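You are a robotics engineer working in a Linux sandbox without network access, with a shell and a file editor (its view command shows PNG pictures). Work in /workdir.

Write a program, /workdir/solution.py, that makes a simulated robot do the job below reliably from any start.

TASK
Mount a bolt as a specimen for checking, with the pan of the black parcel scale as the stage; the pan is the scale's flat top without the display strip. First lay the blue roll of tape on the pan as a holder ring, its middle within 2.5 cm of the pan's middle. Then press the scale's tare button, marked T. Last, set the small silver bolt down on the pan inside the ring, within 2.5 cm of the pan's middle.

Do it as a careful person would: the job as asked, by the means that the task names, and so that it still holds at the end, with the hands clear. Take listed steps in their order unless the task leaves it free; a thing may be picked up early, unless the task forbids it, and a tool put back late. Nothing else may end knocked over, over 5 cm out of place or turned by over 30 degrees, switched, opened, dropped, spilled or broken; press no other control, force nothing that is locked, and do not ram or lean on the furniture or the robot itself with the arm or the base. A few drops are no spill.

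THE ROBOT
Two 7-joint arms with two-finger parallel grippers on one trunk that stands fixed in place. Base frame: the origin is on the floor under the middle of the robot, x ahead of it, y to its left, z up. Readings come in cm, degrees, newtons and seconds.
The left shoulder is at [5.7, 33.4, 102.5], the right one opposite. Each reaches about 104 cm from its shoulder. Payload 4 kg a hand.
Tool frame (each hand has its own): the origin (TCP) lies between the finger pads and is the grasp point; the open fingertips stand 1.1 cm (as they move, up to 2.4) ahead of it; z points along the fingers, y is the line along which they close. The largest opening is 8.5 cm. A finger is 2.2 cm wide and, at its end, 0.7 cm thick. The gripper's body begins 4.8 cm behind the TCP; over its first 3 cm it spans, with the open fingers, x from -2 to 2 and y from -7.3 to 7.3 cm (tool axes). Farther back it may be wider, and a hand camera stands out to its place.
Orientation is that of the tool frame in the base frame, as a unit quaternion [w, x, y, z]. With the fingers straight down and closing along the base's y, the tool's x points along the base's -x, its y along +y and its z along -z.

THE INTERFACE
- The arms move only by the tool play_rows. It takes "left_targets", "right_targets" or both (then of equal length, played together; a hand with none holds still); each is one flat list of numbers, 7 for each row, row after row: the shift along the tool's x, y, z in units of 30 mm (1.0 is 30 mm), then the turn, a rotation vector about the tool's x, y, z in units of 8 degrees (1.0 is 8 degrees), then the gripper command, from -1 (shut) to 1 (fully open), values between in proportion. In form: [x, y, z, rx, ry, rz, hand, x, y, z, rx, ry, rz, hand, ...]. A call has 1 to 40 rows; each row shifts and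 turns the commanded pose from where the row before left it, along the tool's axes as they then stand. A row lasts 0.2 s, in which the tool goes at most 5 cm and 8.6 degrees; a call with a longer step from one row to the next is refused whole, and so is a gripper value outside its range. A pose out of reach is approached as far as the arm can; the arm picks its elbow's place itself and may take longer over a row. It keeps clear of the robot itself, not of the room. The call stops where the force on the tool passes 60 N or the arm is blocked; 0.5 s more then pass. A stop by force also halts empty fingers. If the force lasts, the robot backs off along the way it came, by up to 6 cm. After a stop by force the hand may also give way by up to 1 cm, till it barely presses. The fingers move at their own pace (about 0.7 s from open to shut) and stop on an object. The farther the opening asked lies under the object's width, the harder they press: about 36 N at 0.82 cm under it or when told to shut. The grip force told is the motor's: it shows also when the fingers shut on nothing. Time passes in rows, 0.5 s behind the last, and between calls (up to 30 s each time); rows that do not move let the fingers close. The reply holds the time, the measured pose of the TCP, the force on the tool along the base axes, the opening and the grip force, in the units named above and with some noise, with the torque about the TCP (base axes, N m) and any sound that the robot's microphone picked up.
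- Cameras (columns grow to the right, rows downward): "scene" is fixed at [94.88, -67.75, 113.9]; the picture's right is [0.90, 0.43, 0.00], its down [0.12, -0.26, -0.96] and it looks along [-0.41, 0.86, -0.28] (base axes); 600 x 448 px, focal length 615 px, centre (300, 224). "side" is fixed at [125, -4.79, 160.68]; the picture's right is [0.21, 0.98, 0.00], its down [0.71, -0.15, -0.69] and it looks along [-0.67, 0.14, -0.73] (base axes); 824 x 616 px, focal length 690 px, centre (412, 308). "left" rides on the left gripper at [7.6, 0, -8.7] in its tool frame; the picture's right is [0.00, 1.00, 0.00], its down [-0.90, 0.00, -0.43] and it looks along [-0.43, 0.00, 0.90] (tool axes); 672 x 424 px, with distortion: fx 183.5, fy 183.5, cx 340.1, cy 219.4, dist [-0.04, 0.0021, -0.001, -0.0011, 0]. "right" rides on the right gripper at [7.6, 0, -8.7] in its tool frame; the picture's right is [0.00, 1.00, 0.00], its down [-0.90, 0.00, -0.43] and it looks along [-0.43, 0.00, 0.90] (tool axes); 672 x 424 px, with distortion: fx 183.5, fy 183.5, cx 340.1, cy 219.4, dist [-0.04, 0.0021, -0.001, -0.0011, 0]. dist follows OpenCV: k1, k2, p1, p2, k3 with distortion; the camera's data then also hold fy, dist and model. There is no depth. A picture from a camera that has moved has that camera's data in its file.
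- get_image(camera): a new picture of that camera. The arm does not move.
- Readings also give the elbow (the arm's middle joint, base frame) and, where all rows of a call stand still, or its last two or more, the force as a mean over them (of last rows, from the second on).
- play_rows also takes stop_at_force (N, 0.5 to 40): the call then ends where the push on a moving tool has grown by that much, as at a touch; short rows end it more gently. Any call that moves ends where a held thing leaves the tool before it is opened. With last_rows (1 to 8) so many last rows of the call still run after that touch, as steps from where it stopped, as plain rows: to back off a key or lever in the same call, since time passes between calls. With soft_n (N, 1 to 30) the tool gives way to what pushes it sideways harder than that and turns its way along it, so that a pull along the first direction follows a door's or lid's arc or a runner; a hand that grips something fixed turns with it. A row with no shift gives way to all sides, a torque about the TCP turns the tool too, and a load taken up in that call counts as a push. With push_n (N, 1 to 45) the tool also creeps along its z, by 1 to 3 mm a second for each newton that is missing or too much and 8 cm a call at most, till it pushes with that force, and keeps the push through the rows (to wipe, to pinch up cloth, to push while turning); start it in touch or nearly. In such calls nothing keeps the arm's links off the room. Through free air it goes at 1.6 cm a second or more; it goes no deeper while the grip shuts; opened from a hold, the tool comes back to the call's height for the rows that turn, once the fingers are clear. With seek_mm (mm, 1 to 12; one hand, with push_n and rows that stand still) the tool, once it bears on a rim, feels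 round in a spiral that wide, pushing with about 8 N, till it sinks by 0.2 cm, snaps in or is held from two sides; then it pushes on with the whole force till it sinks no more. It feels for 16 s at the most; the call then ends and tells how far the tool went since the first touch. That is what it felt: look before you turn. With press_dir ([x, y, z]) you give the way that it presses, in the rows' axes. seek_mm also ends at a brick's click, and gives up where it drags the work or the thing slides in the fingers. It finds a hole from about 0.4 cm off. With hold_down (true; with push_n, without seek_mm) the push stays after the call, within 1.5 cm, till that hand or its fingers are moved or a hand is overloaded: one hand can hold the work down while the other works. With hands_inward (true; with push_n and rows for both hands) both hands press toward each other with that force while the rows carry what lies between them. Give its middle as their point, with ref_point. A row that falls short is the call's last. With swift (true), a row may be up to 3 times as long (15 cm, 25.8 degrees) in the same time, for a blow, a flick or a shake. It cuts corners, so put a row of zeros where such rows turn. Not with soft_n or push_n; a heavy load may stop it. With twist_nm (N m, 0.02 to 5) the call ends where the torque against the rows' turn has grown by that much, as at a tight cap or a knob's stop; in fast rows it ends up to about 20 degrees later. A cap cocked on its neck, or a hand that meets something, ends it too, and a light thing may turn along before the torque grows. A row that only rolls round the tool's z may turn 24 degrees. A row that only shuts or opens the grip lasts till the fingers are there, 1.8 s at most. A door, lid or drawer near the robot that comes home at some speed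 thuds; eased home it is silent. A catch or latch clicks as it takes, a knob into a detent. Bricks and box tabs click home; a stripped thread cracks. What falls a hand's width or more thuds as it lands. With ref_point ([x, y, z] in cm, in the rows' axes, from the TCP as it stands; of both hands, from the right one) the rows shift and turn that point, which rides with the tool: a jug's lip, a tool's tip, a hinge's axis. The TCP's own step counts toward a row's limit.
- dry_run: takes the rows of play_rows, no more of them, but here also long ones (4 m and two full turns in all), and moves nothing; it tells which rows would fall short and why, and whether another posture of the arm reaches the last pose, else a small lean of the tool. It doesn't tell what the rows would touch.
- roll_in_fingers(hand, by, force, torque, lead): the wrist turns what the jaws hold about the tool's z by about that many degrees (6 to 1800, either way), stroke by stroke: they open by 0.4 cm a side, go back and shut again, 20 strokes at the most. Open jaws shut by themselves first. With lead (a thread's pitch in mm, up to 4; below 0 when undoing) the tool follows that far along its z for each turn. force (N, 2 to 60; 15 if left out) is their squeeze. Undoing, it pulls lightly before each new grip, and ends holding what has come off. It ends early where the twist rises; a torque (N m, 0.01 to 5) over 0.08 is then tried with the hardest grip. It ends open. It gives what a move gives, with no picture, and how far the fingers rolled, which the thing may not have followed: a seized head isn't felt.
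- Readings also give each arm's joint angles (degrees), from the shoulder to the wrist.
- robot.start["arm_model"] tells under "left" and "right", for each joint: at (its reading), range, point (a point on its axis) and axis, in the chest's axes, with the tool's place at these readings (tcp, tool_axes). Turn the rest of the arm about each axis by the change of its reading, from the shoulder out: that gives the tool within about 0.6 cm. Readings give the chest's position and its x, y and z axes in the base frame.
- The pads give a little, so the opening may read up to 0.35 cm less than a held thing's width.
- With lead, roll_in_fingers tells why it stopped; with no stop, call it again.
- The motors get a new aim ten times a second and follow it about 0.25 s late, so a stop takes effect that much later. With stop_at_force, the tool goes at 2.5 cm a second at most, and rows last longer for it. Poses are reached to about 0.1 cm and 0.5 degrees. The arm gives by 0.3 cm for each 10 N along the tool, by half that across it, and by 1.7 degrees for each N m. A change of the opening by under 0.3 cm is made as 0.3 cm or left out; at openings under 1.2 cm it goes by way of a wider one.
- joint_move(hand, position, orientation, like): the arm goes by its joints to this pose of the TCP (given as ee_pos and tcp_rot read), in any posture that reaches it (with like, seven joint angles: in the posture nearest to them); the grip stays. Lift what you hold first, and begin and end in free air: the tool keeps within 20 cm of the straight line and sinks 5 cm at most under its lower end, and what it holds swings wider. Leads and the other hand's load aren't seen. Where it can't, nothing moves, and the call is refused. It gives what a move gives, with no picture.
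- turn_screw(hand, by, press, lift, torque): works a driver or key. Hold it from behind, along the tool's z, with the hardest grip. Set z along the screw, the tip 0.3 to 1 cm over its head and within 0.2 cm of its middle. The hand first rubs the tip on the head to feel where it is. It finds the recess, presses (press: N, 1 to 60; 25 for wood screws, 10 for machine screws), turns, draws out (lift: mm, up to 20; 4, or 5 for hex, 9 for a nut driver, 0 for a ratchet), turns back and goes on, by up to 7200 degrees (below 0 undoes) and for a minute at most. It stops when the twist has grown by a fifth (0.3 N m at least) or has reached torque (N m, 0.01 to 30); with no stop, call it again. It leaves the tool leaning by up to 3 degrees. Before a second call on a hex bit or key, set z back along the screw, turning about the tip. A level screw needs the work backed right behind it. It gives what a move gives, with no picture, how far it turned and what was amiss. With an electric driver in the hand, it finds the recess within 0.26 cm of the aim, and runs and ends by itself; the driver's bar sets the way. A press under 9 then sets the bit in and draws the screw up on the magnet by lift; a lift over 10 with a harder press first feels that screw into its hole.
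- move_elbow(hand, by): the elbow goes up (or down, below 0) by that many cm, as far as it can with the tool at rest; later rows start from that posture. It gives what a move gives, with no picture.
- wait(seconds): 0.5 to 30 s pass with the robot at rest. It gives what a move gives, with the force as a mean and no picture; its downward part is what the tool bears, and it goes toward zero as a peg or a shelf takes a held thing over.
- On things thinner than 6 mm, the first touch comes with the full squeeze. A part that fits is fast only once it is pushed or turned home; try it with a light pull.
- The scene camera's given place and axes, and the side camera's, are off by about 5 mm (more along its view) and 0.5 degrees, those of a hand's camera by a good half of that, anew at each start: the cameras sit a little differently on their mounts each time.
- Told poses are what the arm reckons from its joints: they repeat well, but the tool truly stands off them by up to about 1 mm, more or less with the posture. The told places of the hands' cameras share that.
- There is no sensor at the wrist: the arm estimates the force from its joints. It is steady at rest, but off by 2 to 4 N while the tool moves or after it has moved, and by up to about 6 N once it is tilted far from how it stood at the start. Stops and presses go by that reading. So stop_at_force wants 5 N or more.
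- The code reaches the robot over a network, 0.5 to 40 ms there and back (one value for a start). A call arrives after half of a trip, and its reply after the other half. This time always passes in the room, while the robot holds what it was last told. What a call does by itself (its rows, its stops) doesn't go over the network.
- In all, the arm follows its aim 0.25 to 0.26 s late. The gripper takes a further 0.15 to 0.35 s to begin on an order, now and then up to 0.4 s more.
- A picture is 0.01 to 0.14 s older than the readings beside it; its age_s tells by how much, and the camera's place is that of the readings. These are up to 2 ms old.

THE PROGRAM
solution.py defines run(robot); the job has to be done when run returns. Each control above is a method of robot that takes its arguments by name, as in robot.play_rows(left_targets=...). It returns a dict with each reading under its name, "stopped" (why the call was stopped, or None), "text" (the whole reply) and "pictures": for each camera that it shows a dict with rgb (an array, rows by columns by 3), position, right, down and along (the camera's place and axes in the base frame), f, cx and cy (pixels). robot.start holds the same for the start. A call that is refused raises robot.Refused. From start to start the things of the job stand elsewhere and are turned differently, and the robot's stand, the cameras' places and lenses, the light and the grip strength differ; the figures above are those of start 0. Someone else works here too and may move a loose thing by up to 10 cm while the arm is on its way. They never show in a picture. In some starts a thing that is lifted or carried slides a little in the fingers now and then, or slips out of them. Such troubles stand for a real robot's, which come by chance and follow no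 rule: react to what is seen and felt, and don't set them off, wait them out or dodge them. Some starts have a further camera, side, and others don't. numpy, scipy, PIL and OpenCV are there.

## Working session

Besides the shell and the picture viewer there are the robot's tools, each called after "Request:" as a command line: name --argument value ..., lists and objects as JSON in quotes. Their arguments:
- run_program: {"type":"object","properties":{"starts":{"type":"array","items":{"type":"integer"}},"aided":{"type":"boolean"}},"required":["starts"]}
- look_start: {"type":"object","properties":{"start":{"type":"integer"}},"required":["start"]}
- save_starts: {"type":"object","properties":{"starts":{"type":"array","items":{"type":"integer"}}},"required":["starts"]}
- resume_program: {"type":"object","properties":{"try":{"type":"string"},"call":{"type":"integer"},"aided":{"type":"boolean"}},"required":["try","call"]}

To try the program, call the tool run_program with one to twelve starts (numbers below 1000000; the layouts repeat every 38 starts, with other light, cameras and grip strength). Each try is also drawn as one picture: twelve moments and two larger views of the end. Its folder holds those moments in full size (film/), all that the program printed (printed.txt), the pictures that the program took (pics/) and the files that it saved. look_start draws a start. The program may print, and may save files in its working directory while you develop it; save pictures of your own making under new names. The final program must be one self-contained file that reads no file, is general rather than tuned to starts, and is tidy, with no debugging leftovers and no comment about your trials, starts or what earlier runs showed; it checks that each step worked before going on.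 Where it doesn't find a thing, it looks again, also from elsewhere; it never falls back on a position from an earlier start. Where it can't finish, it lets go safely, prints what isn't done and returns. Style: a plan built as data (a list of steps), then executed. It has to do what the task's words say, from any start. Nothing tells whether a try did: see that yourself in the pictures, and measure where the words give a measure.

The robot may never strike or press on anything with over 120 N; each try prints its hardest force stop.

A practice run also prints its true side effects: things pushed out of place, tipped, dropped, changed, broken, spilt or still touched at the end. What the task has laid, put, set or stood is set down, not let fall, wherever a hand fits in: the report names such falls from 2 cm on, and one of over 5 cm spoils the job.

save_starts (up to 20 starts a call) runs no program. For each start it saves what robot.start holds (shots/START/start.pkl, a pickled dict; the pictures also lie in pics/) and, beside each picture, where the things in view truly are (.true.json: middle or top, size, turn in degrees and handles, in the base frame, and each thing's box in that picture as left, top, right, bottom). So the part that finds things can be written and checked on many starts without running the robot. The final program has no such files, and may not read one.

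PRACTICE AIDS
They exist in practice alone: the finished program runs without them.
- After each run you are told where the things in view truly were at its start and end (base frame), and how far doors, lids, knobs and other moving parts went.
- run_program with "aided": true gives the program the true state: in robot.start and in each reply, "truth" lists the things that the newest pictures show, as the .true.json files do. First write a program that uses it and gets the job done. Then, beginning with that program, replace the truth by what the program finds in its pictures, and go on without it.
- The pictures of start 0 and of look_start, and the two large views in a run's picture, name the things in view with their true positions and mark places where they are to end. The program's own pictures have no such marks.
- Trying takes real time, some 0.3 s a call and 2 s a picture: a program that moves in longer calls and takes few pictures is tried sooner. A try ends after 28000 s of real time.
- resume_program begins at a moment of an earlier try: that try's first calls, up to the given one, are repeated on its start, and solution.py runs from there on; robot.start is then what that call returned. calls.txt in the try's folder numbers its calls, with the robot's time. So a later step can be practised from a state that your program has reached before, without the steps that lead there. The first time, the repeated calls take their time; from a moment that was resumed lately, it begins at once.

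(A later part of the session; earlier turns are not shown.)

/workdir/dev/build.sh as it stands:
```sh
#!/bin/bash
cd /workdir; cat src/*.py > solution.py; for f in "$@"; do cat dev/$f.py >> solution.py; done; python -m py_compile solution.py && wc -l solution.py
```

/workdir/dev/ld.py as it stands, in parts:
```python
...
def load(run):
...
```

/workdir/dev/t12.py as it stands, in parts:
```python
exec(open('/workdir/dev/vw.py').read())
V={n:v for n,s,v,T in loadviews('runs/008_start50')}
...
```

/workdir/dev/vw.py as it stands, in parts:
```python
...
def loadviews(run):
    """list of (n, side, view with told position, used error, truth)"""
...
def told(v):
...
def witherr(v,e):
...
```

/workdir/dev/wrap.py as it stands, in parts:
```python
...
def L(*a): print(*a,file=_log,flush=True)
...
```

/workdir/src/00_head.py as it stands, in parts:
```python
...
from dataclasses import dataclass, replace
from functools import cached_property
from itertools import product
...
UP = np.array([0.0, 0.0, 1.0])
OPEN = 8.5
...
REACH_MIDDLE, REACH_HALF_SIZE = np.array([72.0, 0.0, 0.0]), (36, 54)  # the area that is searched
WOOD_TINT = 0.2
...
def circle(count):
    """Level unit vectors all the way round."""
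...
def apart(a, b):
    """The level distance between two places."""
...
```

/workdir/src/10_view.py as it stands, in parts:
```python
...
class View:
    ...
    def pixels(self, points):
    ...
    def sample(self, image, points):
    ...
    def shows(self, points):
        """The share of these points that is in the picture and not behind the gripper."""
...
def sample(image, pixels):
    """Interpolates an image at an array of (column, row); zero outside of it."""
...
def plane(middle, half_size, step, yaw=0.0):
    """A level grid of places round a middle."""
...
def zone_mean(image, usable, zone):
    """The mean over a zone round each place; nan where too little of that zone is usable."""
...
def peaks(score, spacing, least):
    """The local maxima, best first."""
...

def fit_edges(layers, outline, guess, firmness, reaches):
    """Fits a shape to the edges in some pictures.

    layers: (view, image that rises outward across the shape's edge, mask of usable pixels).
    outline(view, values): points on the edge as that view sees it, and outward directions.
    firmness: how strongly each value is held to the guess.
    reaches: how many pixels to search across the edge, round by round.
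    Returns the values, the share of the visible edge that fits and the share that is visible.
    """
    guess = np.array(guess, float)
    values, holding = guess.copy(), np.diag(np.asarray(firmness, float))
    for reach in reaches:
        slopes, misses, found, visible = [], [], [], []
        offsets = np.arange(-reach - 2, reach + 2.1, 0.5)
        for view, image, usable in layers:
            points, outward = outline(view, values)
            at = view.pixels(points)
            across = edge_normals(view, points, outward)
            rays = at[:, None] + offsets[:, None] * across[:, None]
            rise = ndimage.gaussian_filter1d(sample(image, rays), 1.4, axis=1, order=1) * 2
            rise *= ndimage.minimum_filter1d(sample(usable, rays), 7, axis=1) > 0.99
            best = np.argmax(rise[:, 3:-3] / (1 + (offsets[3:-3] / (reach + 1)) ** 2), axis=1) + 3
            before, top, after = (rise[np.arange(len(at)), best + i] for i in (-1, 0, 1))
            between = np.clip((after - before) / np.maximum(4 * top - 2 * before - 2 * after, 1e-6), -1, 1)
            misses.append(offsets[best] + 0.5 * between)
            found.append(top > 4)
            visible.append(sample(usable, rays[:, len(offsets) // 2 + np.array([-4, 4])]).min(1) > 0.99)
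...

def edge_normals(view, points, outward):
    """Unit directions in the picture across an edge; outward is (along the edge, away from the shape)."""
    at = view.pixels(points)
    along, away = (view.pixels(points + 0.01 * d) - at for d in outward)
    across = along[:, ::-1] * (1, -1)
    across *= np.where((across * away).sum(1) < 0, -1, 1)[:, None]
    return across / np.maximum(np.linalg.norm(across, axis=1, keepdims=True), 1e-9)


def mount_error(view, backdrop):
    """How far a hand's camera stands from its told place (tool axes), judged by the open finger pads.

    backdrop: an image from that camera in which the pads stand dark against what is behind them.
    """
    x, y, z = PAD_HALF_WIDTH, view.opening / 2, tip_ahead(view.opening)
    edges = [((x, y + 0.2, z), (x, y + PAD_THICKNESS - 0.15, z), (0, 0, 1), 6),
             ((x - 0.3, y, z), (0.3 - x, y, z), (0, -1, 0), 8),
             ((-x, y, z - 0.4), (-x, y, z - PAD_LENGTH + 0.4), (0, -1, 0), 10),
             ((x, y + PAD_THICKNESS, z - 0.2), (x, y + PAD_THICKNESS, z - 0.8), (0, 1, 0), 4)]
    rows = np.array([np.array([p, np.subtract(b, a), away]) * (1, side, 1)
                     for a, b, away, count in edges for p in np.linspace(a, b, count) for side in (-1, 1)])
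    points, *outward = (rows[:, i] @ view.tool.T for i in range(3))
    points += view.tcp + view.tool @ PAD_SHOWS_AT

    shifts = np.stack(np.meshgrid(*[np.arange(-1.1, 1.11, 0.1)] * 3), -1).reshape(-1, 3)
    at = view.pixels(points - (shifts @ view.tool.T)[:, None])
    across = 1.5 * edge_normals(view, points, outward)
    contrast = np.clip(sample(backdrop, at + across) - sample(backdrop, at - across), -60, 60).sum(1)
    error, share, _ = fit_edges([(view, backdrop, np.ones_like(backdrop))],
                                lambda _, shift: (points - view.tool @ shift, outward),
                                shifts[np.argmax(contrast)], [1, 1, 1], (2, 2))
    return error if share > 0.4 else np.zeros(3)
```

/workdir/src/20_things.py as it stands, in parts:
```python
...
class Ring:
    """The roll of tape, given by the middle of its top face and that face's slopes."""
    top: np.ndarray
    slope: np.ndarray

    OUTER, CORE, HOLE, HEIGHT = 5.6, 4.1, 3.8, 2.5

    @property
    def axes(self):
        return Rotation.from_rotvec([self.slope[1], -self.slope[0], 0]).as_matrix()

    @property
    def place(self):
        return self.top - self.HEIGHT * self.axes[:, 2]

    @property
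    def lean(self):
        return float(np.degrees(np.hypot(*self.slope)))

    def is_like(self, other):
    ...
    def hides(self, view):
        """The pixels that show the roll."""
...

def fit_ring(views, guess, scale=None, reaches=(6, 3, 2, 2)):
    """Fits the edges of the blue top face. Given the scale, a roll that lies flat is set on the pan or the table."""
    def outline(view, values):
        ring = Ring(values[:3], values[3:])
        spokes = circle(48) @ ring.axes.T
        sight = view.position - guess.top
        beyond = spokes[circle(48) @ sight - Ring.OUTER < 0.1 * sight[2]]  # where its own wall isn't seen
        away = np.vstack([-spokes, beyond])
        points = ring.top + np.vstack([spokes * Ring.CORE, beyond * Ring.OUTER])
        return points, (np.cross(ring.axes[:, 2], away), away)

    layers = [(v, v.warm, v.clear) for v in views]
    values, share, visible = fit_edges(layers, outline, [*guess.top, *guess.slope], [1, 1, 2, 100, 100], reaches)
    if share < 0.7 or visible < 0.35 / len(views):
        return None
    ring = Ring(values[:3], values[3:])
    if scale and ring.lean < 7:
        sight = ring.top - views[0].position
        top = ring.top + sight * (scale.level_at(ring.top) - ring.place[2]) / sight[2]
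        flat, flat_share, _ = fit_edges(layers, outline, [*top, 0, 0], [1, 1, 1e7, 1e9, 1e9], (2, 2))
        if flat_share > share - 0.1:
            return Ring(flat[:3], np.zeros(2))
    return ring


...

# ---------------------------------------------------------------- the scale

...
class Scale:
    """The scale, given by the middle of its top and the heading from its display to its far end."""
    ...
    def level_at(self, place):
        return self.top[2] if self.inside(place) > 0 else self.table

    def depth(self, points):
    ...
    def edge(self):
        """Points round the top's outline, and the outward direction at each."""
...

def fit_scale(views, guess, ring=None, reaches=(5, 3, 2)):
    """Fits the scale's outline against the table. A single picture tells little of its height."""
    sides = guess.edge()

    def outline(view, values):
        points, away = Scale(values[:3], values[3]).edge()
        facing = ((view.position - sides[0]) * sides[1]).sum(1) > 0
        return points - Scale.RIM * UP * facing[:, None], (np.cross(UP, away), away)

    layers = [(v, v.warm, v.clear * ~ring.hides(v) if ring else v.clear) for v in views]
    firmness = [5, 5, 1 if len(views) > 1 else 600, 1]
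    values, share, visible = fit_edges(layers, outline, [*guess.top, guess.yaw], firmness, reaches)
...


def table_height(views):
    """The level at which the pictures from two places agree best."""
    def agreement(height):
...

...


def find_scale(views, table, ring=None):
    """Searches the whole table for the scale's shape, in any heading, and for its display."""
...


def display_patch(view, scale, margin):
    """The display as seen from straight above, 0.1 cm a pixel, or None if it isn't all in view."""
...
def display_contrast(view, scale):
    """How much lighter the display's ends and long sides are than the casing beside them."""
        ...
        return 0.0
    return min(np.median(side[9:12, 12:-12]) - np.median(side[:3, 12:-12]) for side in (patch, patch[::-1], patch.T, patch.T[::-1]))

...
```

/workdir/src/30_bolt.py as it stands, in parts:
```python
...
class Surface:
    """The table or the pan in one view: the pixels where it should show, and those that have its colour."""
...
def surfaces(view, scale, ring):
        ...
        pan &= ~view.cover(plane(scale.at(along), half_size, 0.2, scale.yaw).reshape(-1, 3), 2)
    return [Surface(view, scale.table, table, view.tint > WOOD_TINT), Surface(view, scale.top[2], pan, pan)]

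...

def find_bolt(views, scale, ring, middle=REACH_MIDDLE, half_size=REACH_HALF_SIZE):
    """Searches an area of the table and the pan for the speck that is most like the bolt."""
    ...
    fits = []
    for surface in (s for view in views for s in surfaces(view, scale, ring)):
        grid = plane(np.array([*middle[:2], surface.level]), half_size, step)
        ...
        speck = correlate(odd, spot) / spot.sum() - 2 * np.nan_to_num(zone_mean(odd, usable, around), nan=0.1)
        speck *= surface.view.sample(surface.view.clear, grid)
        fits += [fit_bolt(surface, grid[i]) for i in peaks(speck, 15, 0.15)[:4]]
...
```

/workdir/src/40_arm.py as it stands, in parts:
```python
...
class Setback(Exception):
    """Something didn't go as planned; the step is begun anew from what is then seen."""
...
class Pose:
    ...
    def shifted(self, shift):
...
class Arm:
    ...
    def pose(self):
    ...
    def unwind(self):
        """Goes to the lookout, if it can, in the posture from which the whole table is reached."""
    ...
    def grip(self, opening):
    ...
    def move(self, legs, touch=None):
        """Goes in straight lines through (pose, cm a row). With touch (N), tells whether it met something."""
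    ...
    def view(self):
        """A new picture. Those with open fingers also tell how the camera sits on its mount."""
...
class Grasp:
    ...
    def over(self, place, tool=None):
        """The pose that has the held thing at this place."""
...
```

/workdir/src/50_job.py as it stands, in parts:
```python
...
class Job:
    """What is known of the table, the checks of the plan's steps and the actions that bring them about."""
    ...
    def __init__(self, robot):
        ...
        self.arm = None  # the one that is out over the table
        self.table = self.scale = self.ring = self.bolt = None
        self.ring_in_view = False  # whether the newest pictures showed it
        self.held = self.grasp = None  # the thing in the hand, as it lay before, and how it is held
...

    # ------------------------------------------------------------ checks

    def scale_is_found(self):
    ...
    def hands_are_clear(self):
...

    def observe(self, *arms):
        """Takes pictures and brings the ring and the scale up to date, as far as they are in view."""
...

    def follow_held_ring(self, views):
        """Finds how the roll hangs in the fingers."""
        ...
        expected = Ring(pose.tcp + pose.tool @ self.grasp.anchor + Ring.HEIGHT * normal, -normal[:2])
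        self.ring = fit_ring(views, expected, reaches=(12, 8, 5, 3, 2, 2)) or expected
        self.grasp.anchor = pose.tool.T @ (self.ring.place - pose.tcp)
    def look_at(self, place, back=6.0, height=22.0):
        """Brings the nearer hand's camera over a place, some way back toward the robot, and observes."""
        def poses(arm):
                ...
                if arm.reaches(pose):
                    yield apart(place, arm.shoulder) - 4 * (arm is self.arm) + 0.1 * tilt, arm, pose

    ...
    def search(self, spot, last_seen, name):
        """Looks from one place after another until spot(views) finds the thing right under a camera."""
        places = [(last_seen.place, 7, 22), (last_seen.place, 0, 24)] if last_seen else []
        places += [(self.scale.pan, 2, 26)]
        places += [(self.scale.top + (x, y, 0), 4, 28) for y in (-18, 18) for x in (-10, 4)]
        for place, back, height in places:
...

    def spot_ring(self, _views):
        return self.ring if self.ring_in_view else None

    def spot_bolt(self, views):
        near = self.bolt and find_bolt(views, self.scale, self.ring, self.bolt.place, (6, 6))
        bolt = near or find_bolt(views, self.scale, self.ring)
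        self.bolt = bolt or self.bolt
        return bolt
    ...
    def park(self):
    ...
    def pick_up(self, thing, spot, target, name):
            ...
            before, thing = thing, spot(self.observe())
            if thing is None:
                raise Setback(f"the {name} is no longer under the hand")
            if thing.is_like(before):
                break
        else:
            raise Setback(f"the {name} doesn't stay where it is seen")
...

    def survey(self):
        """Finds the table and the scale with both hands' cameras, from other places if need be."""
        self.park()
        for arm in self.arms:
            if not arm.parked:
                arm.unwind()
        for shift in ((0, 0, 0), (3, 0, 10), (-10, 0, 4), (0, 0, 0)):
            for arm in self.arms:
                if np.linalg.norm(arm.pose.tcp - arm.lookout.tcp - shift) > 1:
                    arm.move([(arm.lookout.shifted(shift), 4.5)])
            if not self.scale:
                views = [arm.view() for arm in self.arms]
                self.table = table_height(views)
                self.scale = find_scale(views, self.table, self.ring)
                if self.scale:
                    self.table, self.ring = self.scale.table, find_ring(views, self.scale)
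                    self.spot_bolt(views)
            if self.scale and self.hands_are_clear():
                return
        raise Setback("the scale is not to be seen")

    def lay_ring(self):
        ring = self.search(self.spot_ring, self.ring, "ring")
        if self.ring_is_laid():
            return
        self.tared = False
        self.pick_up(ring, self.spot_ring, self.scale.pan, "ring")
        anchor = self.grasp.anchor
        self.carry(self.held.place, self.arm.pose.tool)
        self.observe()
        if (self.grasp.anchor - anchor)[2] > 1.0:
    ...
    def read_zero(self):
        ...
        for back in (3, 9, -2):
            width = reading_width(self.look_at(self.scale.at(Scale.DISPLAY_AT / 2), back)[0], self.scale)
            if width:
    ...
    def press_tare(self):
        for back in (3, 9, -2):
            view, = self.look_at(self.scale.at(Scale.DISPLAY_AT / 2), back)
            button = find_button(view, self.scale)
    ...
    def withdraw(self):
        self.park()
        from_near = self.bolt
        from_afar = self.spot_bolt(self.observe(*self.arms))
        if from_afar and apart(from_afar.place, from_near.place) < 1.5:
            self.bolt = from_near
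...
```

View /workdir/v/a.png

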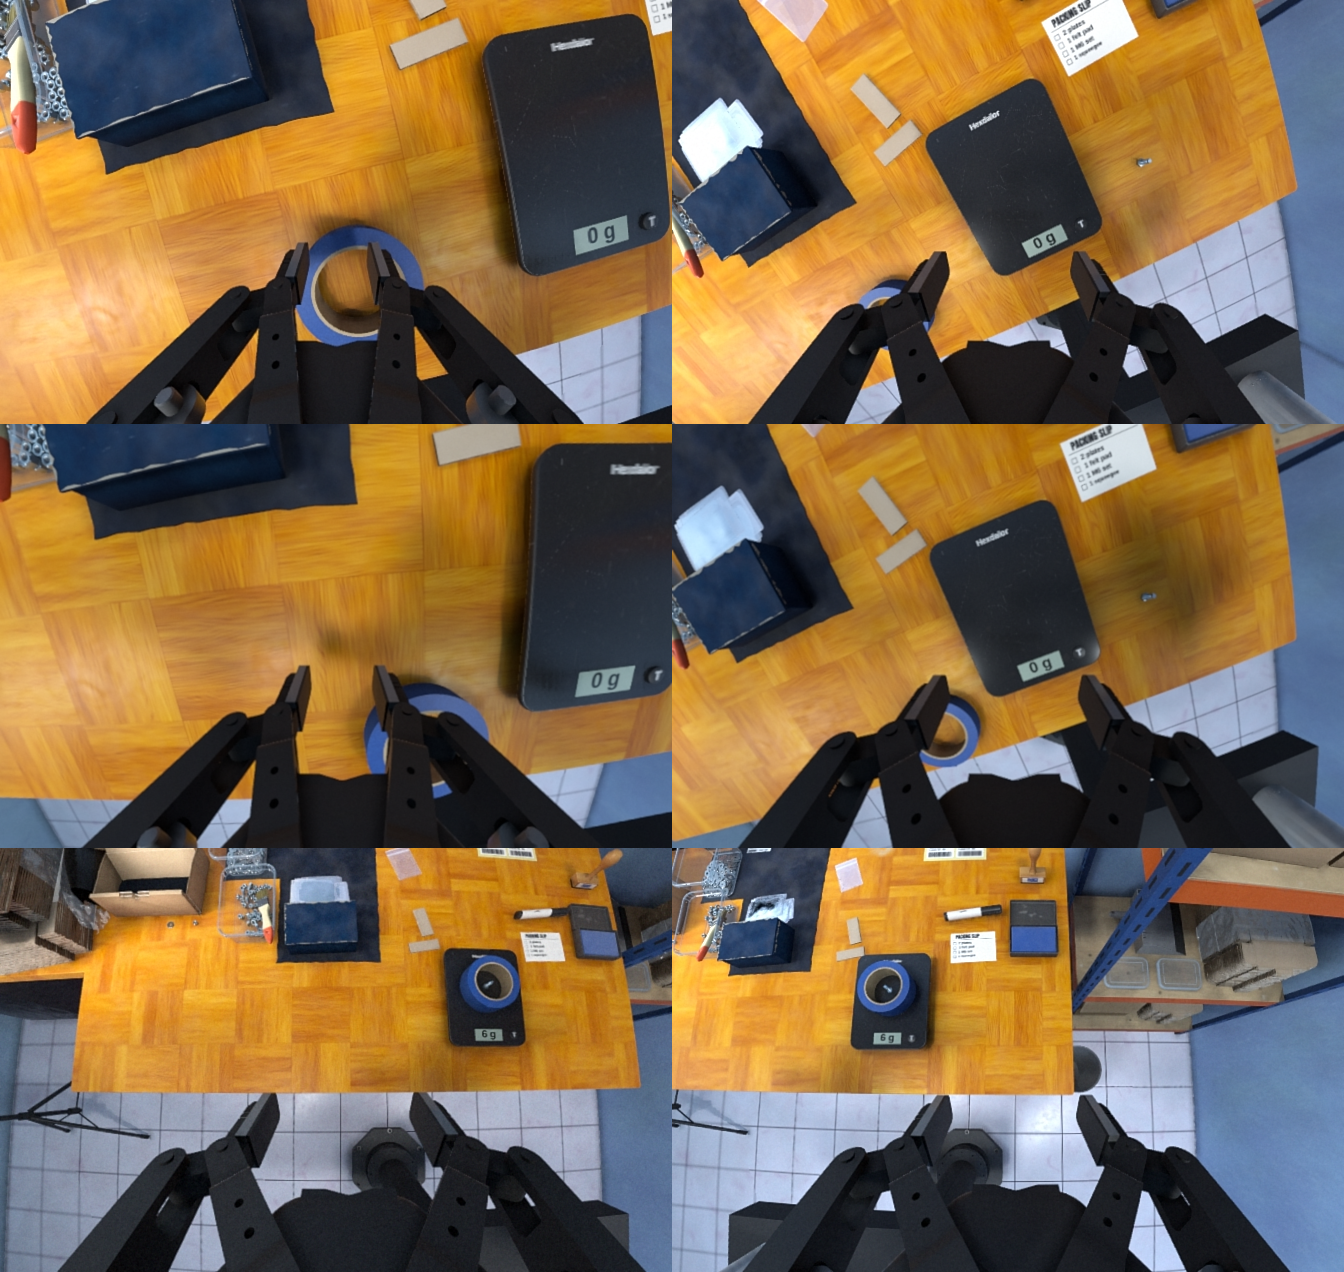

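```bash
cd /workdir && python - <<'EOF'
def sub(p,*pairs):
    s=open(p).read()
    for a,b in pairs:
        assert s.count(a)==1,(p,a,s.count(a))
        s=s.replace(a,b)
    open(p,'w').write(s)
def between(p,a,b,new):
    s=open(p).read(); i=s.index(a); j=s.index(b,i) if b else len(s)
    open(p,'w').write(s[:i]+new+s[j:])

between('src/10_view.py','def fit_edges(','def edge_normals(','''def fit_edges(view, image, usable, outline, guess, firmness, reaches):
    """Fits a shape to the edges in an image that rises outward across them.

    usable: the mask of the pixels that count.
    outline(values): points on the shape's edge, and the directions along it and away from the shape.
    firmness: how strongly each value is held to the guess.
    reaches: how many pixels to search across the edge, round by round.
    Returns the values, the share of the visible edge that fits and the share that is visible.
    """
    guess = np.array(guess, float)
    values, holding = guess.copy(), np.diag(np.asarray(firmness, float))
    for reach in reaches:
        points, directions = outline(values)
        at, across = view.pixels(points), edge_normals(view, points, directions)
        offsets = np.arange(-reach - 2, reach + 2.1, 0.5)
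        rays = at[:, None] + offsets[:, None] * across[:, None]
        rise = ndimage.gaussian_filter1d(sample(image, rays), 1.4, axis=1, order=1) * 2
        rise *= ndimage.minimum_filter1d(sample(usable, rays), 7, axis=1) > 0.99
        best = np.argmax(rise[:, 3:-3] / (1 + (offsets[3:-3] / (reach + 1)) ** 2), axis=1) + 3
        before, top, after = (rise[np.arange(len(at)), best + i] for i in (-1, 0, 1))
        between = np.clip((after - before) / np.maximum(4 * top - 2 * before - 2 * after, 1e-6), -1, 1)
        misses, found = offsets[best] + 0.5 * between, top > 4
        moved = [view.pixels(outline(values + nudge)[0]) for nudge in np.eye(len(values)) * 1e-3]
        slopes = np.stack([((m - at) * across).sum(1) * 1e3 for m in moved], 1)
        step = np.zeros(len(values))
        for limit in (1.5 * reach, reach, max(0.6 * reach, 1.5)):
            weight = found * np.clip(1 - ((misses - slopes @ step) / limit) ** 2, 0, 1) ** 2
            weighted = slopes.T * weight
            step = np.linalg.solve(weighted @ slopes + holding, weighted @ misses + holding @ (guess - values))
        values = values + step
    visible = sample(usable, rays[:, len(offsets) // 2 + np.array([-4, 4])]).min(1) > 0.99
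    fitting = found & visible & (np.abs(misses - slopes @ step) < 1.3)
    return values, fitting.sum() / max(visible.sum(), 1), visible.mean()


''')
sub('src/10_view.py',
('''def edge_normals(view, points, outward):
    """Unit directions in the picture across an edge; outward is (along the edge, away from the shape)."""''',
'''def edge_normals(view, points, directions):
    """Unit directions in the picture across an edge, from those along it and away from the shape."""'''),
("0.01 * d) - at for d in outward)","0.01 * d) - at for d in directions)"),
("points, *outward = ","points, *directions = "),
("edge_normals(view, points, outward)\n    contrast","edge_normals(view, points, directions)\n    contrast"),
('''fit_edges([(view, backdrop, np.ones_like(backdrop))],
                                lambda _, shift: (points - view.tool @ shift, outward),''',
'''fit_edges(view, backdrop, np.ones_like(backdrop),
                                lambda shift: (points - view.tool @ shift, directions),'''))

between('src/20_things.py','def fit_ring(','# ---------------------------------------------------------------- the scale','''def fit_ring(view, guess, scale=None, reaches=(6, 3, 2, 2)):
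    """Fits the edges of the blue top face. Given the scale, a roll that lies flat is set on the pan or the table."""
    sight = view.position - guess.top
    without_wall = circle(48) @ sight - Ring.OUTER < 0.1 * sight[2]  # where the outer wall isn't seen

    def outline(values):
        ring = Ring(values[:3], values[3:])
        spokes = circle(48) @ ring.axes.T
        away = np.vstack([-spokes, spokes[without_wall]])
        points = ring.top + np.vstack([spokes * Ring.CORE, spokes[without_wall] * Ring.OUTER])
        return points, (np.cross(ring.axes[:, 2], away), away)

    fit = partial(fit_edges, view, view.warm, view.clear, outline)
    values, share, visible = fit([*guess.top, *guess.slope], [1, 1, 2, 100, 100], reaches)
    if share < 0.7 or visible < 0.35:
        return None
    ring = Ring(values[:3], values[3:])
    if scale and ring.lean < 7:
        rise = scale.level_at(ring.top) - ring.place[2]
        top = ring.top + (view.position - ring.top) * rise / (view.position - ring.top)[2]
        flat, flat_share, _ = fit([*top, 0, 0], [1, 1, 1e7, 1e9, 1e9], (2, 2))
        if flat_share > share - 0.1 or ring.lean < 2.5 and abs(rise) < 0.5:
            return Ring(flat[:3], np.zeros(2))
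    return ring


def find_ring(view, scale):
    """Searches the whole table for a blue ring."""
    step = 0.4
    radius = np.linalg.norm(plane(np.zeros(3), (7.2, 7.2), step), axis=-1)
    zones = [(4.3 < radius) & (radius < 5.4), radius < 3.2, (6.2 < radius) & (radius < 7.2)]
    candidates = []
    for level in (scale.place[2], scale.top[2]):
        grid = plane(REACH_MIDDLE + (level + Ring.HEIGHT) * UP, REACH_HALF_SIZE, step)
        usable = view.sample(view.clear, grid)
        blue = np.clip(-view.sample(view.warm, grid) / 50, 0, 1) * usable
        band, hole, around = (zone_mean(blue, usable, zone) for zone in zones)
        score = np.nan_to_num(band - hole - 0.5 * around, nan=-1)
        candidates += [(score[i], grid[i]) for i in peaks(score, 9, 0.2)[:3]]
    for _, top in sorted(candidates, key=lambda candidate: -candidate[0]):
        ring = fit_ring(view, Ring(top, np.zeros(2)), scale, (9, 6, 4, 3, 2, 2))
        if ring:
            return ring
    return None


''')
between('src/20_things.py','def fit_scale(','def table_height(','''def fit_scale(view, guess, ring=None, reaches=(5, 3, 2)):
    """Fits the scale's outline against the table. Its height is only told by a view of nearly all of it."""
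    rim, outward = guess.edge()
    facing = ((view.position - rim) * outward).sum(1) > 0

    def outline(values):
        points, away = Scale(values[:3], values[3]).edge()
        return points - Scale.RIM * UP * facing[:, None], (np.cross(UP, away), away)

    usable = view.clear * ~ring.hides(view) if ring else view.clear
    firmness = [5, 5, 20 if view.shows(rim) > 0.9 else 2000, 1]
    values, share, visible = fit_edges(view, view.warm, usable, outline, [*guess.top, guess.yaw], firmness, reaches)
    return Scale(values[:3], values[3]) if share > 0.7 and visible > 0.3 else None


''')
between('src/20_things.py','def find_scale(','def display_patch(','''def find_scale(view, table, ring=None):
    """Searches the whole table for the scale's shape, in any heading, and for its display."""
    step = 0.6
    grid = plane(REACH_MIDDLE + (table + Scale.HEIGHT) * UP, REACH_HALF_SIZE, step)
    usable = view.sample(view.clear, grid)
    wood = view.sample(view.clear * (view.tint > WOOD_TINT), grid)
    patch = plane(np.zeros(3), (15, 15), step)
    candidates = []
    for yaw in np.arange(0.0, 180.0, 6.0):
        inside = Scale(np.zeros(3), yaw).inside(patch)
        within = zone_mean(wood, usable, (0.3 < inside) & (inside < 4))
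        around = zone_mean(wood, usable, (-2.5 < inside) & (inside < -0.5))
        score = np.nan_to_num(around - within, nan=-1)
        candidates += [(score[i], grid[i], yaw) for i in peaks(score, 9, 0.45)[:1]]
    for _, top, yaw in sorted(candidates, key=lambda candidate: -candidate[0])[:6]:
        fitted = fit_scale(view, Scale(top, yaw), ring, (8, 5, 3, 2, 2))
        if fitted:
            scale = max(fitted, Scale(fitted.top, fitted.yaw - 180), key=partial(display_contrast, view))
            if display_contrast(view, scale) > 15:
                return scale
    return None


''')
sub('src/20_things.py',
('''    @property
    def table(self):
        return self.top[2] - self.HEIGHT
''','''    @property
    def place(self):
        return self.top - self.HEIGHT * UP
'''),
("else self.table\n","else self.place[2]\n"),
('''    return min(np.median(side[9:12, 12:-12]) - np.median(side[:3, 12:-12]) for side in (patch, patch[::-1], patch.T, patch.T[::-1]))''',
'''    sides = (patch, patch[::-1], patch.T, patch.T[::-1])
    return min(np.median(side[9:12, 12:-12]) - np.median(side[:3, 12:-12]) for side in sides)'''))
sub('src/00_head.py',("import cached_property","import cached_property, partial"))
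sub('src/30_bolt.py',("Surface(view, scale.table,","Surface(view, scale.place[2],"),
("def find_bolt(views,","def find_bolt(view,"),
("for surface in (s for view in views for s in surfaces(view, scale, ring)):","for surface in surfaces(view, scale, ring):"),
("speck *= surface.view.sample(surface.view.clear, grid)","speck *= view.sample(view.clear, grid)"))
EOF
cat > dev/t13.py <<'EOF'
exec(open('/workdir/dev/vw.py').read())
far=[];near=[];part=[];bad=[];R=[];B=[]
for run in sorted(glob.glob('runs/00[678]_*')):
    V=loadviews(run); b={'left':0,'right':0}; e={}; ws=[]
    for n,s,v,T in V:
        w=told(v)
        if v.opening>8.4: b[s]=np.maximum(b[s],w.rgb[...,0]); e[s]=mount_error(w,b[s])
        w=witherr(v,e[s]); ws.append(w)
        if len(ws)==2:
            th=table_height(ws)
            for x in ws:
                sc=find_scale(x,th); c=np.array(T['parcel '][0])+[0,0,.9]
                if sc is None: bad.append((run,'scale',th)); continue
                far.append([*(sc.top-c),th-80,sc.yaw])
                r=find_ring(x,sc); bo=find_bolt(x,sc,r)
                R.append(r.place-V[0][3]['masking'][0]+[0,0,1.25] if r else [np.nan]*3)
                B.append(bo.place-V[1][3]['bolt'][0]+[0,0,1] if bo else [np.nan]*3)
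        if 'masking' not in T or 'parcel ' not in T or w.position[2]>115: continue
        c=np.array(T['parcel '][0])+[0,0,.9]; g=Ring(np.array(T['masking'][0])+[0,0,1.25],np.zeros(2))
        sc=fit_scale(w,Scale(c,0.),g)
        if sc is None: bad.append((run,n,w.shows(Scale(c,0.).edge()[0])))
        else: (near if w.shows(sc.edge()[0])>.9 else part).append(sc.top-c)
for nm,E in(('far',far),('near',near),('part',part),('ring',R),('bolt L',B[::2]),('bolt R',B[1::2])):
    E=np.array(E); print(nm,len(E),np.isnan(E[:,0]).sum(),np.nanmean(E,0),np.nanstd(E,0),np.nanmax(np.abs(E),0))
print(bad)
EOF
python dev/t13.py
```

```text
Traceback (most recent call last):
  File "/workdir/dev/t13.py", line 12, in <module>
    sc=find_scale(x,th); c=np.array(T['parcel '][0])+[0,0,.9]
                                    ~^^^^^^^^^^^
KeyError: 'parcel '
```

```bash
cd /workdir && python - <<'EOF'
s=open('dev/t13.py').read()
s=s.replace("e={}; ws=[]","e={}; ws=[]; F={}\n    for x in V[::-1]: F.update(x[3])\n    c0=np.array([x[3]['parcel '][0] for x in V if 'parcel ' in x[3]][0]) if 'parcel ' in F else None\n    if c0 is None: print('skip',run); continue")
s=s.replace("sc=find_scale(x,th); c=np.array(T['parcel '][0])+[0,0,.9]","sc=find_scale(x,th); c=c0+[0,0,.9]")
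s=s.replace("V[0][3]['masking'][0]","F['masking'][0]").replace("V[1][3]['bolt'][0]","F['bolt'][0]")
open('dev/t13.py','w').write(s)
EOF
python dev/t13.py
```

```text
far 52 0 [-0.19  0.01  0.24  0.63  0.04] [0.18 0.24 0.17 0.26 0.18] [0.57 0.49 0.82 1.5  0.42]
near 78 0 [-0.05  0.01  0.01] [0.07 0.08 0.09] [0.23 0.22 0.31]
part 300 0 [-0.03  0.01  0.  ] [0.09 0.1  0.02] [0.36 0.45 0.07]
ring 52 0 [-0.09 -0.07  0.29] [0.19 0.18 0.17] [0.56 0.59 0.87]
bolt L 26 4 [ 0.19 -0.48  0.29] [0.24 0.31 0.18] [0.6  1.12 0.82]
bolt R 26 0 [-0.08  0.    0.2 ] [0.13 0.11 0.16] [0.32 0.24 0.54]
[('runs/008_start57', 8, 0.7058823529411765)]
```

```bash
cd /workdir && sed -i 's/\[5, 5, 20 if view/[5, 5, 2 if view/' src/20_things.py && python dev/t13.py && python - <<'EOF'
def sub(p,*pairs):
    s=open(p).read()
    for a,b in pairs:
        assert s.count(a)==1,(p,a,s.count(a))
        s=s.replace(a,b)
    open(p,'w').write(s)
def between(p,a,b,new):
    s=open(p).read(); i=s.index(a); j=s.index(b,i) if b else len(s)
    open(p,'w').write(s[:i]+new+s[j:])
p='src/50_job.py'
between(p,'    def observe(self, *arms):','    def follow_held_ring(','''    def observe(self, arm=None):
        """Takes a picture and brings the ring and the scale up to date, as far as they are in view."""
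        view = (arm or self.arm).view()
        if isinstance(self.held, Ring):
            self.follow_held_ring(view)
        else:
            self.follow_ring(view)
        self.follow_scale(view)
        return view

    def follow_scale(self, view):
        expected = Scale(np.array([*self.scale.top[:2], self.table + Scale.HEIGHT]), self.scale.yaw)
        scale = fit_scale(view, expected, self.ring) or find_scale(view, self.table, self.ring)
        in_full_view = view.shows((scale or expected).edge()[0]) > 0.9
        if scale or in_full_view:
            self.scale = scale
        if self.scale is None:
            raise Setback("the scale is not where it was")
        if in_full_view:
            self.table_heights.append(scale.place[2])

    def follow_ring(self, view):
        ring = self.ring and fit_ring(view, self.ring, self.scale) or find_ring(view, self.scale)
        self.ring_in_view = ring is not None
        if ring or self.ring and view.shows(self.ring.rim(Ring.OUTER)) > 0.55:
            self.ring = ring

''')
between(p,'    def survey(self):','    def lay_ring(self):','''    def survey(self):
        """Finds the table and the scale with both hands' cameras, from other places if need be."""
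        self.park()
        for arm in self.arms:
            if not arm.parked:
                arm.unwind()
        for shift in ((0, 0, 0), (3, 0, 10), (-10, 0, 4), (0, 0, 0)):
            for arm in self.arms:
                if np.linalg.norm(arm.pose.tcp - arm.lookout.tcp - shift) > 1:
                    arm.move([(arm.lookout.shifted(shift), 4.5)])
            if not self.scale:
                self.take_stock([arm.view() for arm in self.arms])
            if self.scale and self.hands_are_clear():
                return
        raise Setback("the scale is not to be seen")

    def take_stock(self, views):
        def nearest(find):
            """What the pictures show, by the one that was taken nearest to it."""
            found = [(apart(thing.place, view.position), thing) for view in views if (thing := find(view))]
            return min(found, key=lambda pair: pair[0], default=(0, None))[1]

        table = table_height(views)
        self.scale = nearest(lambda view: find_scale(view, table, self.ring))
        if self.scale:
            self.table_heights.append(self.scale.place[2])
            self.ring = nearest(lambda view: find_ring(view, self.scale))
            self.bolt = nearest(lambda view: find_bolt(view, self.scale, self.ring))

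''')
sub(p,
("        self.table = self.scale = self.ring = self.bolt = None\n","        self.table_heights = []  # one for each full view of the scale\n        self.scale = self.ring = self.bolt = None\n"),
("whether the newest pictures showed it","whether the newest picture showed it"),
("    # ------------------------------------------------------------ checks\n",'''    @property
    def table(self):
        return float(np.median(self.table_heights))

    # ------------------------------------------------------------ checks
'''),
("def follow_held_ring(self, views):","def follow_held_ring(self, view):"),
("fit_ring(views, expected,","fit_ring(view, expected,"),
("- 4 * (arm is self.arm)","- 12 * (arm is self.arm)"),
("until spot(views) finds","until spot(view) finds"),
("        places += [(self.scale.pan, 2, 26)]\n","        places += [(self.scale.pan, 7, 26)]\n"),
("def spot_ring(self, _views):","def spot_ring(self, _view):"),
('''    def spot_bolt(self, views):
        near = self.bolt and find_bolt(views, self.scale, self.ring, self.bolt.place, (6, 6))
        bolt = near or find_bolt(views, self.scale, self.ring)
''','''    def spot_bolt(self, view):
        near = self.bolt and find_bolt(view, self.scale, self.ring, self.bolt.place, (6, 6))
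        bolt = near or find_bolt(view, self.scale, self.ring)
'''),
('''            if thing is None:
                raise Setback(f"the {name} is no longer under the hand")
            if thing.is_like(before):
                break
''','''            if thing and thing.is_like(before):
                break
            thing = thing or self.search(spot, before, name)
'''),
("self.look_at(self.scale.at(Scale.DISPLAY_AT / 2), back)[0], self.scale)","self.look_at(self.scale.at(Scale.DISPLAY_AT / 2), back), self.scale)"),
("            view, = self.look_at","            view = self.look_at"),
('''        from_near = self.bolt
        from_afar = self.spot_bolt(self.observe(*self.arms))
''','''        from_near = self.bolt
        from_afar = self.spot_bolt(self.observe(min(self.arms, key=lambda arm: apart(arm.pose.tcp, self.scale.pan))))
'''))
EOF
dev/build.sh wrap
```

```text
far 52 0 [-0.15  0.01  0.16  0.63  0.03] [0.16 0.2  0.18 0.26 0.18] [0.46 0.45 0.67 1.5  0.45]
near 78 0 [-0.05  0.01  0.01] [0.07 0.08 0.09] [0.23 0.22 0.31]
part 300 0 [-0.03  0.01  0.  ] [0.09 0.1  0.02] [0.36 0.45 0.07]
ring 52 0 [-0.05 -0.02  0.21] [0.17 0.16 0.18] [0.47 0.51 0.72]
bolt L 26 4 [ 0.19 -0.48  0.22] [0.24 0.33 0.18] [0.6  1.2  0.67]
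bolt R 26 0 [-0.03  0.03  0.11] [0.1  0.12 0.16] [0.2  0.24 0.39]
[('runs/008_start57', 8, 0.7058823529411765)]
1231 solution.py
```

```bash
cd /workdir && cat > dev/t14.py <<'EOF'
exec(open('/workdir/dev/vw.py').read())
Z=[]
for run in sorted(glob.glob('runs/00[678]_*')):
    V=loadviews(run); ws=[]
    for n,s,v,T in V[:2]:
        w=told(v); ws.append(witherr(v,mount_error(w,np.ascontiguousarray(w.rgb[...,0]))))
    th=table_height(ws); S=[find_scale(w,th) for w in ws]
    near=min((apart(s.top,w.position),s.top[2]) for s,w in zip(S,ws))[1]
    d=[s.top-w.position for s,w in zip(S,ws)]
    t=np.linalg.lstsq(np.c_[d[0],-d[1]],ws[1].position-ws[0].position,rcond=None)[0]
    tri=np.mean([w.position[2]+ti*di[2] for w,ti,di in zip(ws,t,d)])
    v=V[2][2]
    Z.append([near-81.8,np.mean([s.top[2] for s in S])-81.8,tri-81.8,v.shows(S[0].edge()[0])])
Z=np.array(Z); print(Z.mean(0),Z.std(0),Z.min(0),Z.max(0))
EOF
python dev/t14.py
```

```text
[ 0.15  0.16 -0.03  0.59] [0.19 0.13 0.14 0.03] [-0.2  -0.08 -0.31  0.53] [0.67 0.49 0.35 0.65]
```

```bash
cd /workdir && cat > dev/t14.py <<'EOF'
exec(open('/workdir/dev/vw.py').read())
import time
def th2(views,img):
    def agreement(height,step):
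        grid = plane(REACH_MIDDLE + height * UP, REACH_HALF_SIZE, step)
        both = np.all([v.sample(np.float32(v.clear*(v.tint>WOOD_TINT)), grid) > 0.99 for v in views], axis=0)
        both = ndimage.binary_erosion(both,iterations=2).astype(np.float32)
        out=[]
        for v in views:
            a=v.sample(img(v),grid); out.append(((a-cv2.blur(a*both,(15,15))/(cv2.blur(both,(15,15))+1e-6))*both).ravel())
        first,second=out
        return first @ second / (np.linalg.norm(first) * np.linalg.norm(second) + 1e-6)
    c=table_height(views)
    return max(np.arange(c-2,c+2,.1),key=lambda h:agreement(h,.4))
Z=[]
for run in sorted(glob.glob('runs/00[678]_*')):
    V=loadviews(run); ws=[]
    for n,s,v,T in V[:2]:
        w=told(v); ws.append(witherr(v,mount_error(w,np.ascontiguousarray(w.rgb[...,0]))))
    Z.append([th2(ws,lambda v:v.grey)-80,th2(ws,lambda v:v.tint)-80])
Z=np.array(Z); print(Z.mean(0),Z.std(0),Z.min(0),Z.max(0))
EOF
python dev/t14.py
```

```text
[0.1  0.13] [0.16 0.17] [-0.2 -0.2] [0.5 0.6]
```

```bash
cd /workdir && cat > dev/ed.py <<'EOF'
def sub(p,*pairs):
    s=open(p).read()
    for a,b in pairs:
        assert s.count(a)==1,(p,a,s.count(a))
        s=s.replace(a,b)
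    open(p,'w').write(s)
def between(p,a,b,new):
    s=open(p).read(); i=s.index(a); j=s.index(b,i) if b else len(s)
    open(p,'w').write(s[:i]+new+s[j:])
EOF
python - <<'EOF'
exec(open('dev/ed.py').read())
p='src/50_job.py'
between(p,'    def take_stock(','    def lay_ring(','''    def take_stock(self, views):
        table = table_height(views)
        scales = [scale for view in views if (scale := find_scale(view, table, self.ring))]
        if scales:
            self.scale = scales[0]
            self.table_heights += [scale.place[2] for scale in scales]
            self.ring = next(filter(None, (find_ring(view, self.scale) for view in views)), None)
            self.bolt = find_bolt(views, self.scale, self.ring)

''')
sub(p,("find_bolt(view, self.scale, self.ring, self.bolt","find_bolt([view], self.scale, self.ring, self.bolt"),
("near or find_bolt(view,","near or find_bolt([view],"))
sub('src/30_bolt.py',("def find_bolt(view,","def find_bolt(views,"),
("for surface in surfaces(view, scale, ring):","for surface in (surface for view in views for surface in surfaces(view, scale, ring)):"),
("speck *= view.sample(view.clear, grid)","speck *= surface.view.sample(surface.view.clear, grid)"))
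sub('src/20_things.py',("abs(rise) < 0.5","abs(rise) < 0.3"))
EOF
cat > dev/scen.py <<'EOF'


# ---- DEV SCENARIOS: the hand lets things fall on purpose, to try the recovery
def _scenario():
    import os,re
    m=re.search(r'start(\d+)',os.getcwd()); return int(m[1]) if m else -1
_carry=Job.carry; _done=set()
def _drop(job,place,settle=True):
    """carry the held thing to just over this place and open"""
    arm=job.arm
    _carry(job,place)
    arm.move([(job.grasp.over(place),1.0)])
    arm.grip(arm.opening+1.2)
    arm.asked=0; arm.move([(arm.pose.shifted(3*UP),3)]) if False else None
    arm.asked=arm.opening
    job.grasp.widths=(9,10)
    raise Setback('dev drop')
def _c(self,target,tool=None):
    k=SCEN(self)
    if k and 'x' not in _done and tool is None and isinstance(self.held,k[0]):
        _done.add('x'); L('SCEN',k); _drop(self,k[1])
    return _carry(self,target,tool)
Job.carry=_c
EOF
ls runs/008_start50; head -5 runs/008_start50/calls.txt; python - <<'EOF'
import pickle
d=pickle.load(open('/workdir/shots/3/start.pkl','rb')); print([k for k in d])
EOF
```

```text
calls.txt
film
film.png
log.txt
pics
printed.txt
solution.py
views.pkl
1 8.5 s joint_move
2 16.8 s joint_move
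3 16.8 s get_image
4 16.9 s get_image
5 20.1 s play_rows
['stopped', 'text', 'time_s', 'left_ee_pos', 'left_tcp_rot', 'left_force', 'left_wrist_torque', 'left_grip_width', 'left_grasp_force', 'left_joint angles', 'left_elbow', 'right_ee_pos', 'right_tcp_rot', 'right_force', 'right_wrist_torque', 'right_grip_width', 'right_grasp_force', 'right_joint angles', 'right_elbow', 'chest position', 'chest axes', 'pictures', 'arm_model']
```

```bash
cd /workdir && cat > dev/scen.py <<'EOF'


# ---- DEV SCENARIOS: the hand lets things fall on purpose, to try the recovery
_carry=Job.carry; _todo={}
_init=Job.__init__
def _i(self,robot):
    _init(self,robot)
    g=np.random.default_rng(int(robot.start['pictures']['left']['rgb'].astype(np.int64).sum()))
    _todo.update(PICK(g))
Job.__init__=_i
def _c(self,target,tool=None):
    kind=type(self.held)
    if tool is None and kind in _todo:
        share=_todo.pop(kind); arm=self.arm; L('SCEN',kind.__name__,share); print('scen',kind.__name__,round(share,2))
        def play(rows,**o):
            del arm.play
            k=max(1,int(share*len(rows))); w=2*(arm.opening+1.5)/OPEN-1
            rows=[(*r,-1) for r in rows[:k]]+[(*r,w) for r in (rows[k:k+2]+[np.zeros(6)]*3)[:3]]
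            arm.reading=arm.robot.play_rows(**{arm.side+'_targets':[float(x) for r in rows for x in r]})
            arm.grip(0)
            raise Setback('dev drop')
        arm.play=play
    return _carry(self,target,tool)
Job.carry=_c
def PICK(g): return {Ring:g.uniform(.25,.8),Bolt:g.uniform(.15,.85)}
EOF
dev/build.sh wrap scen
```

```text
1252 solution.py
```

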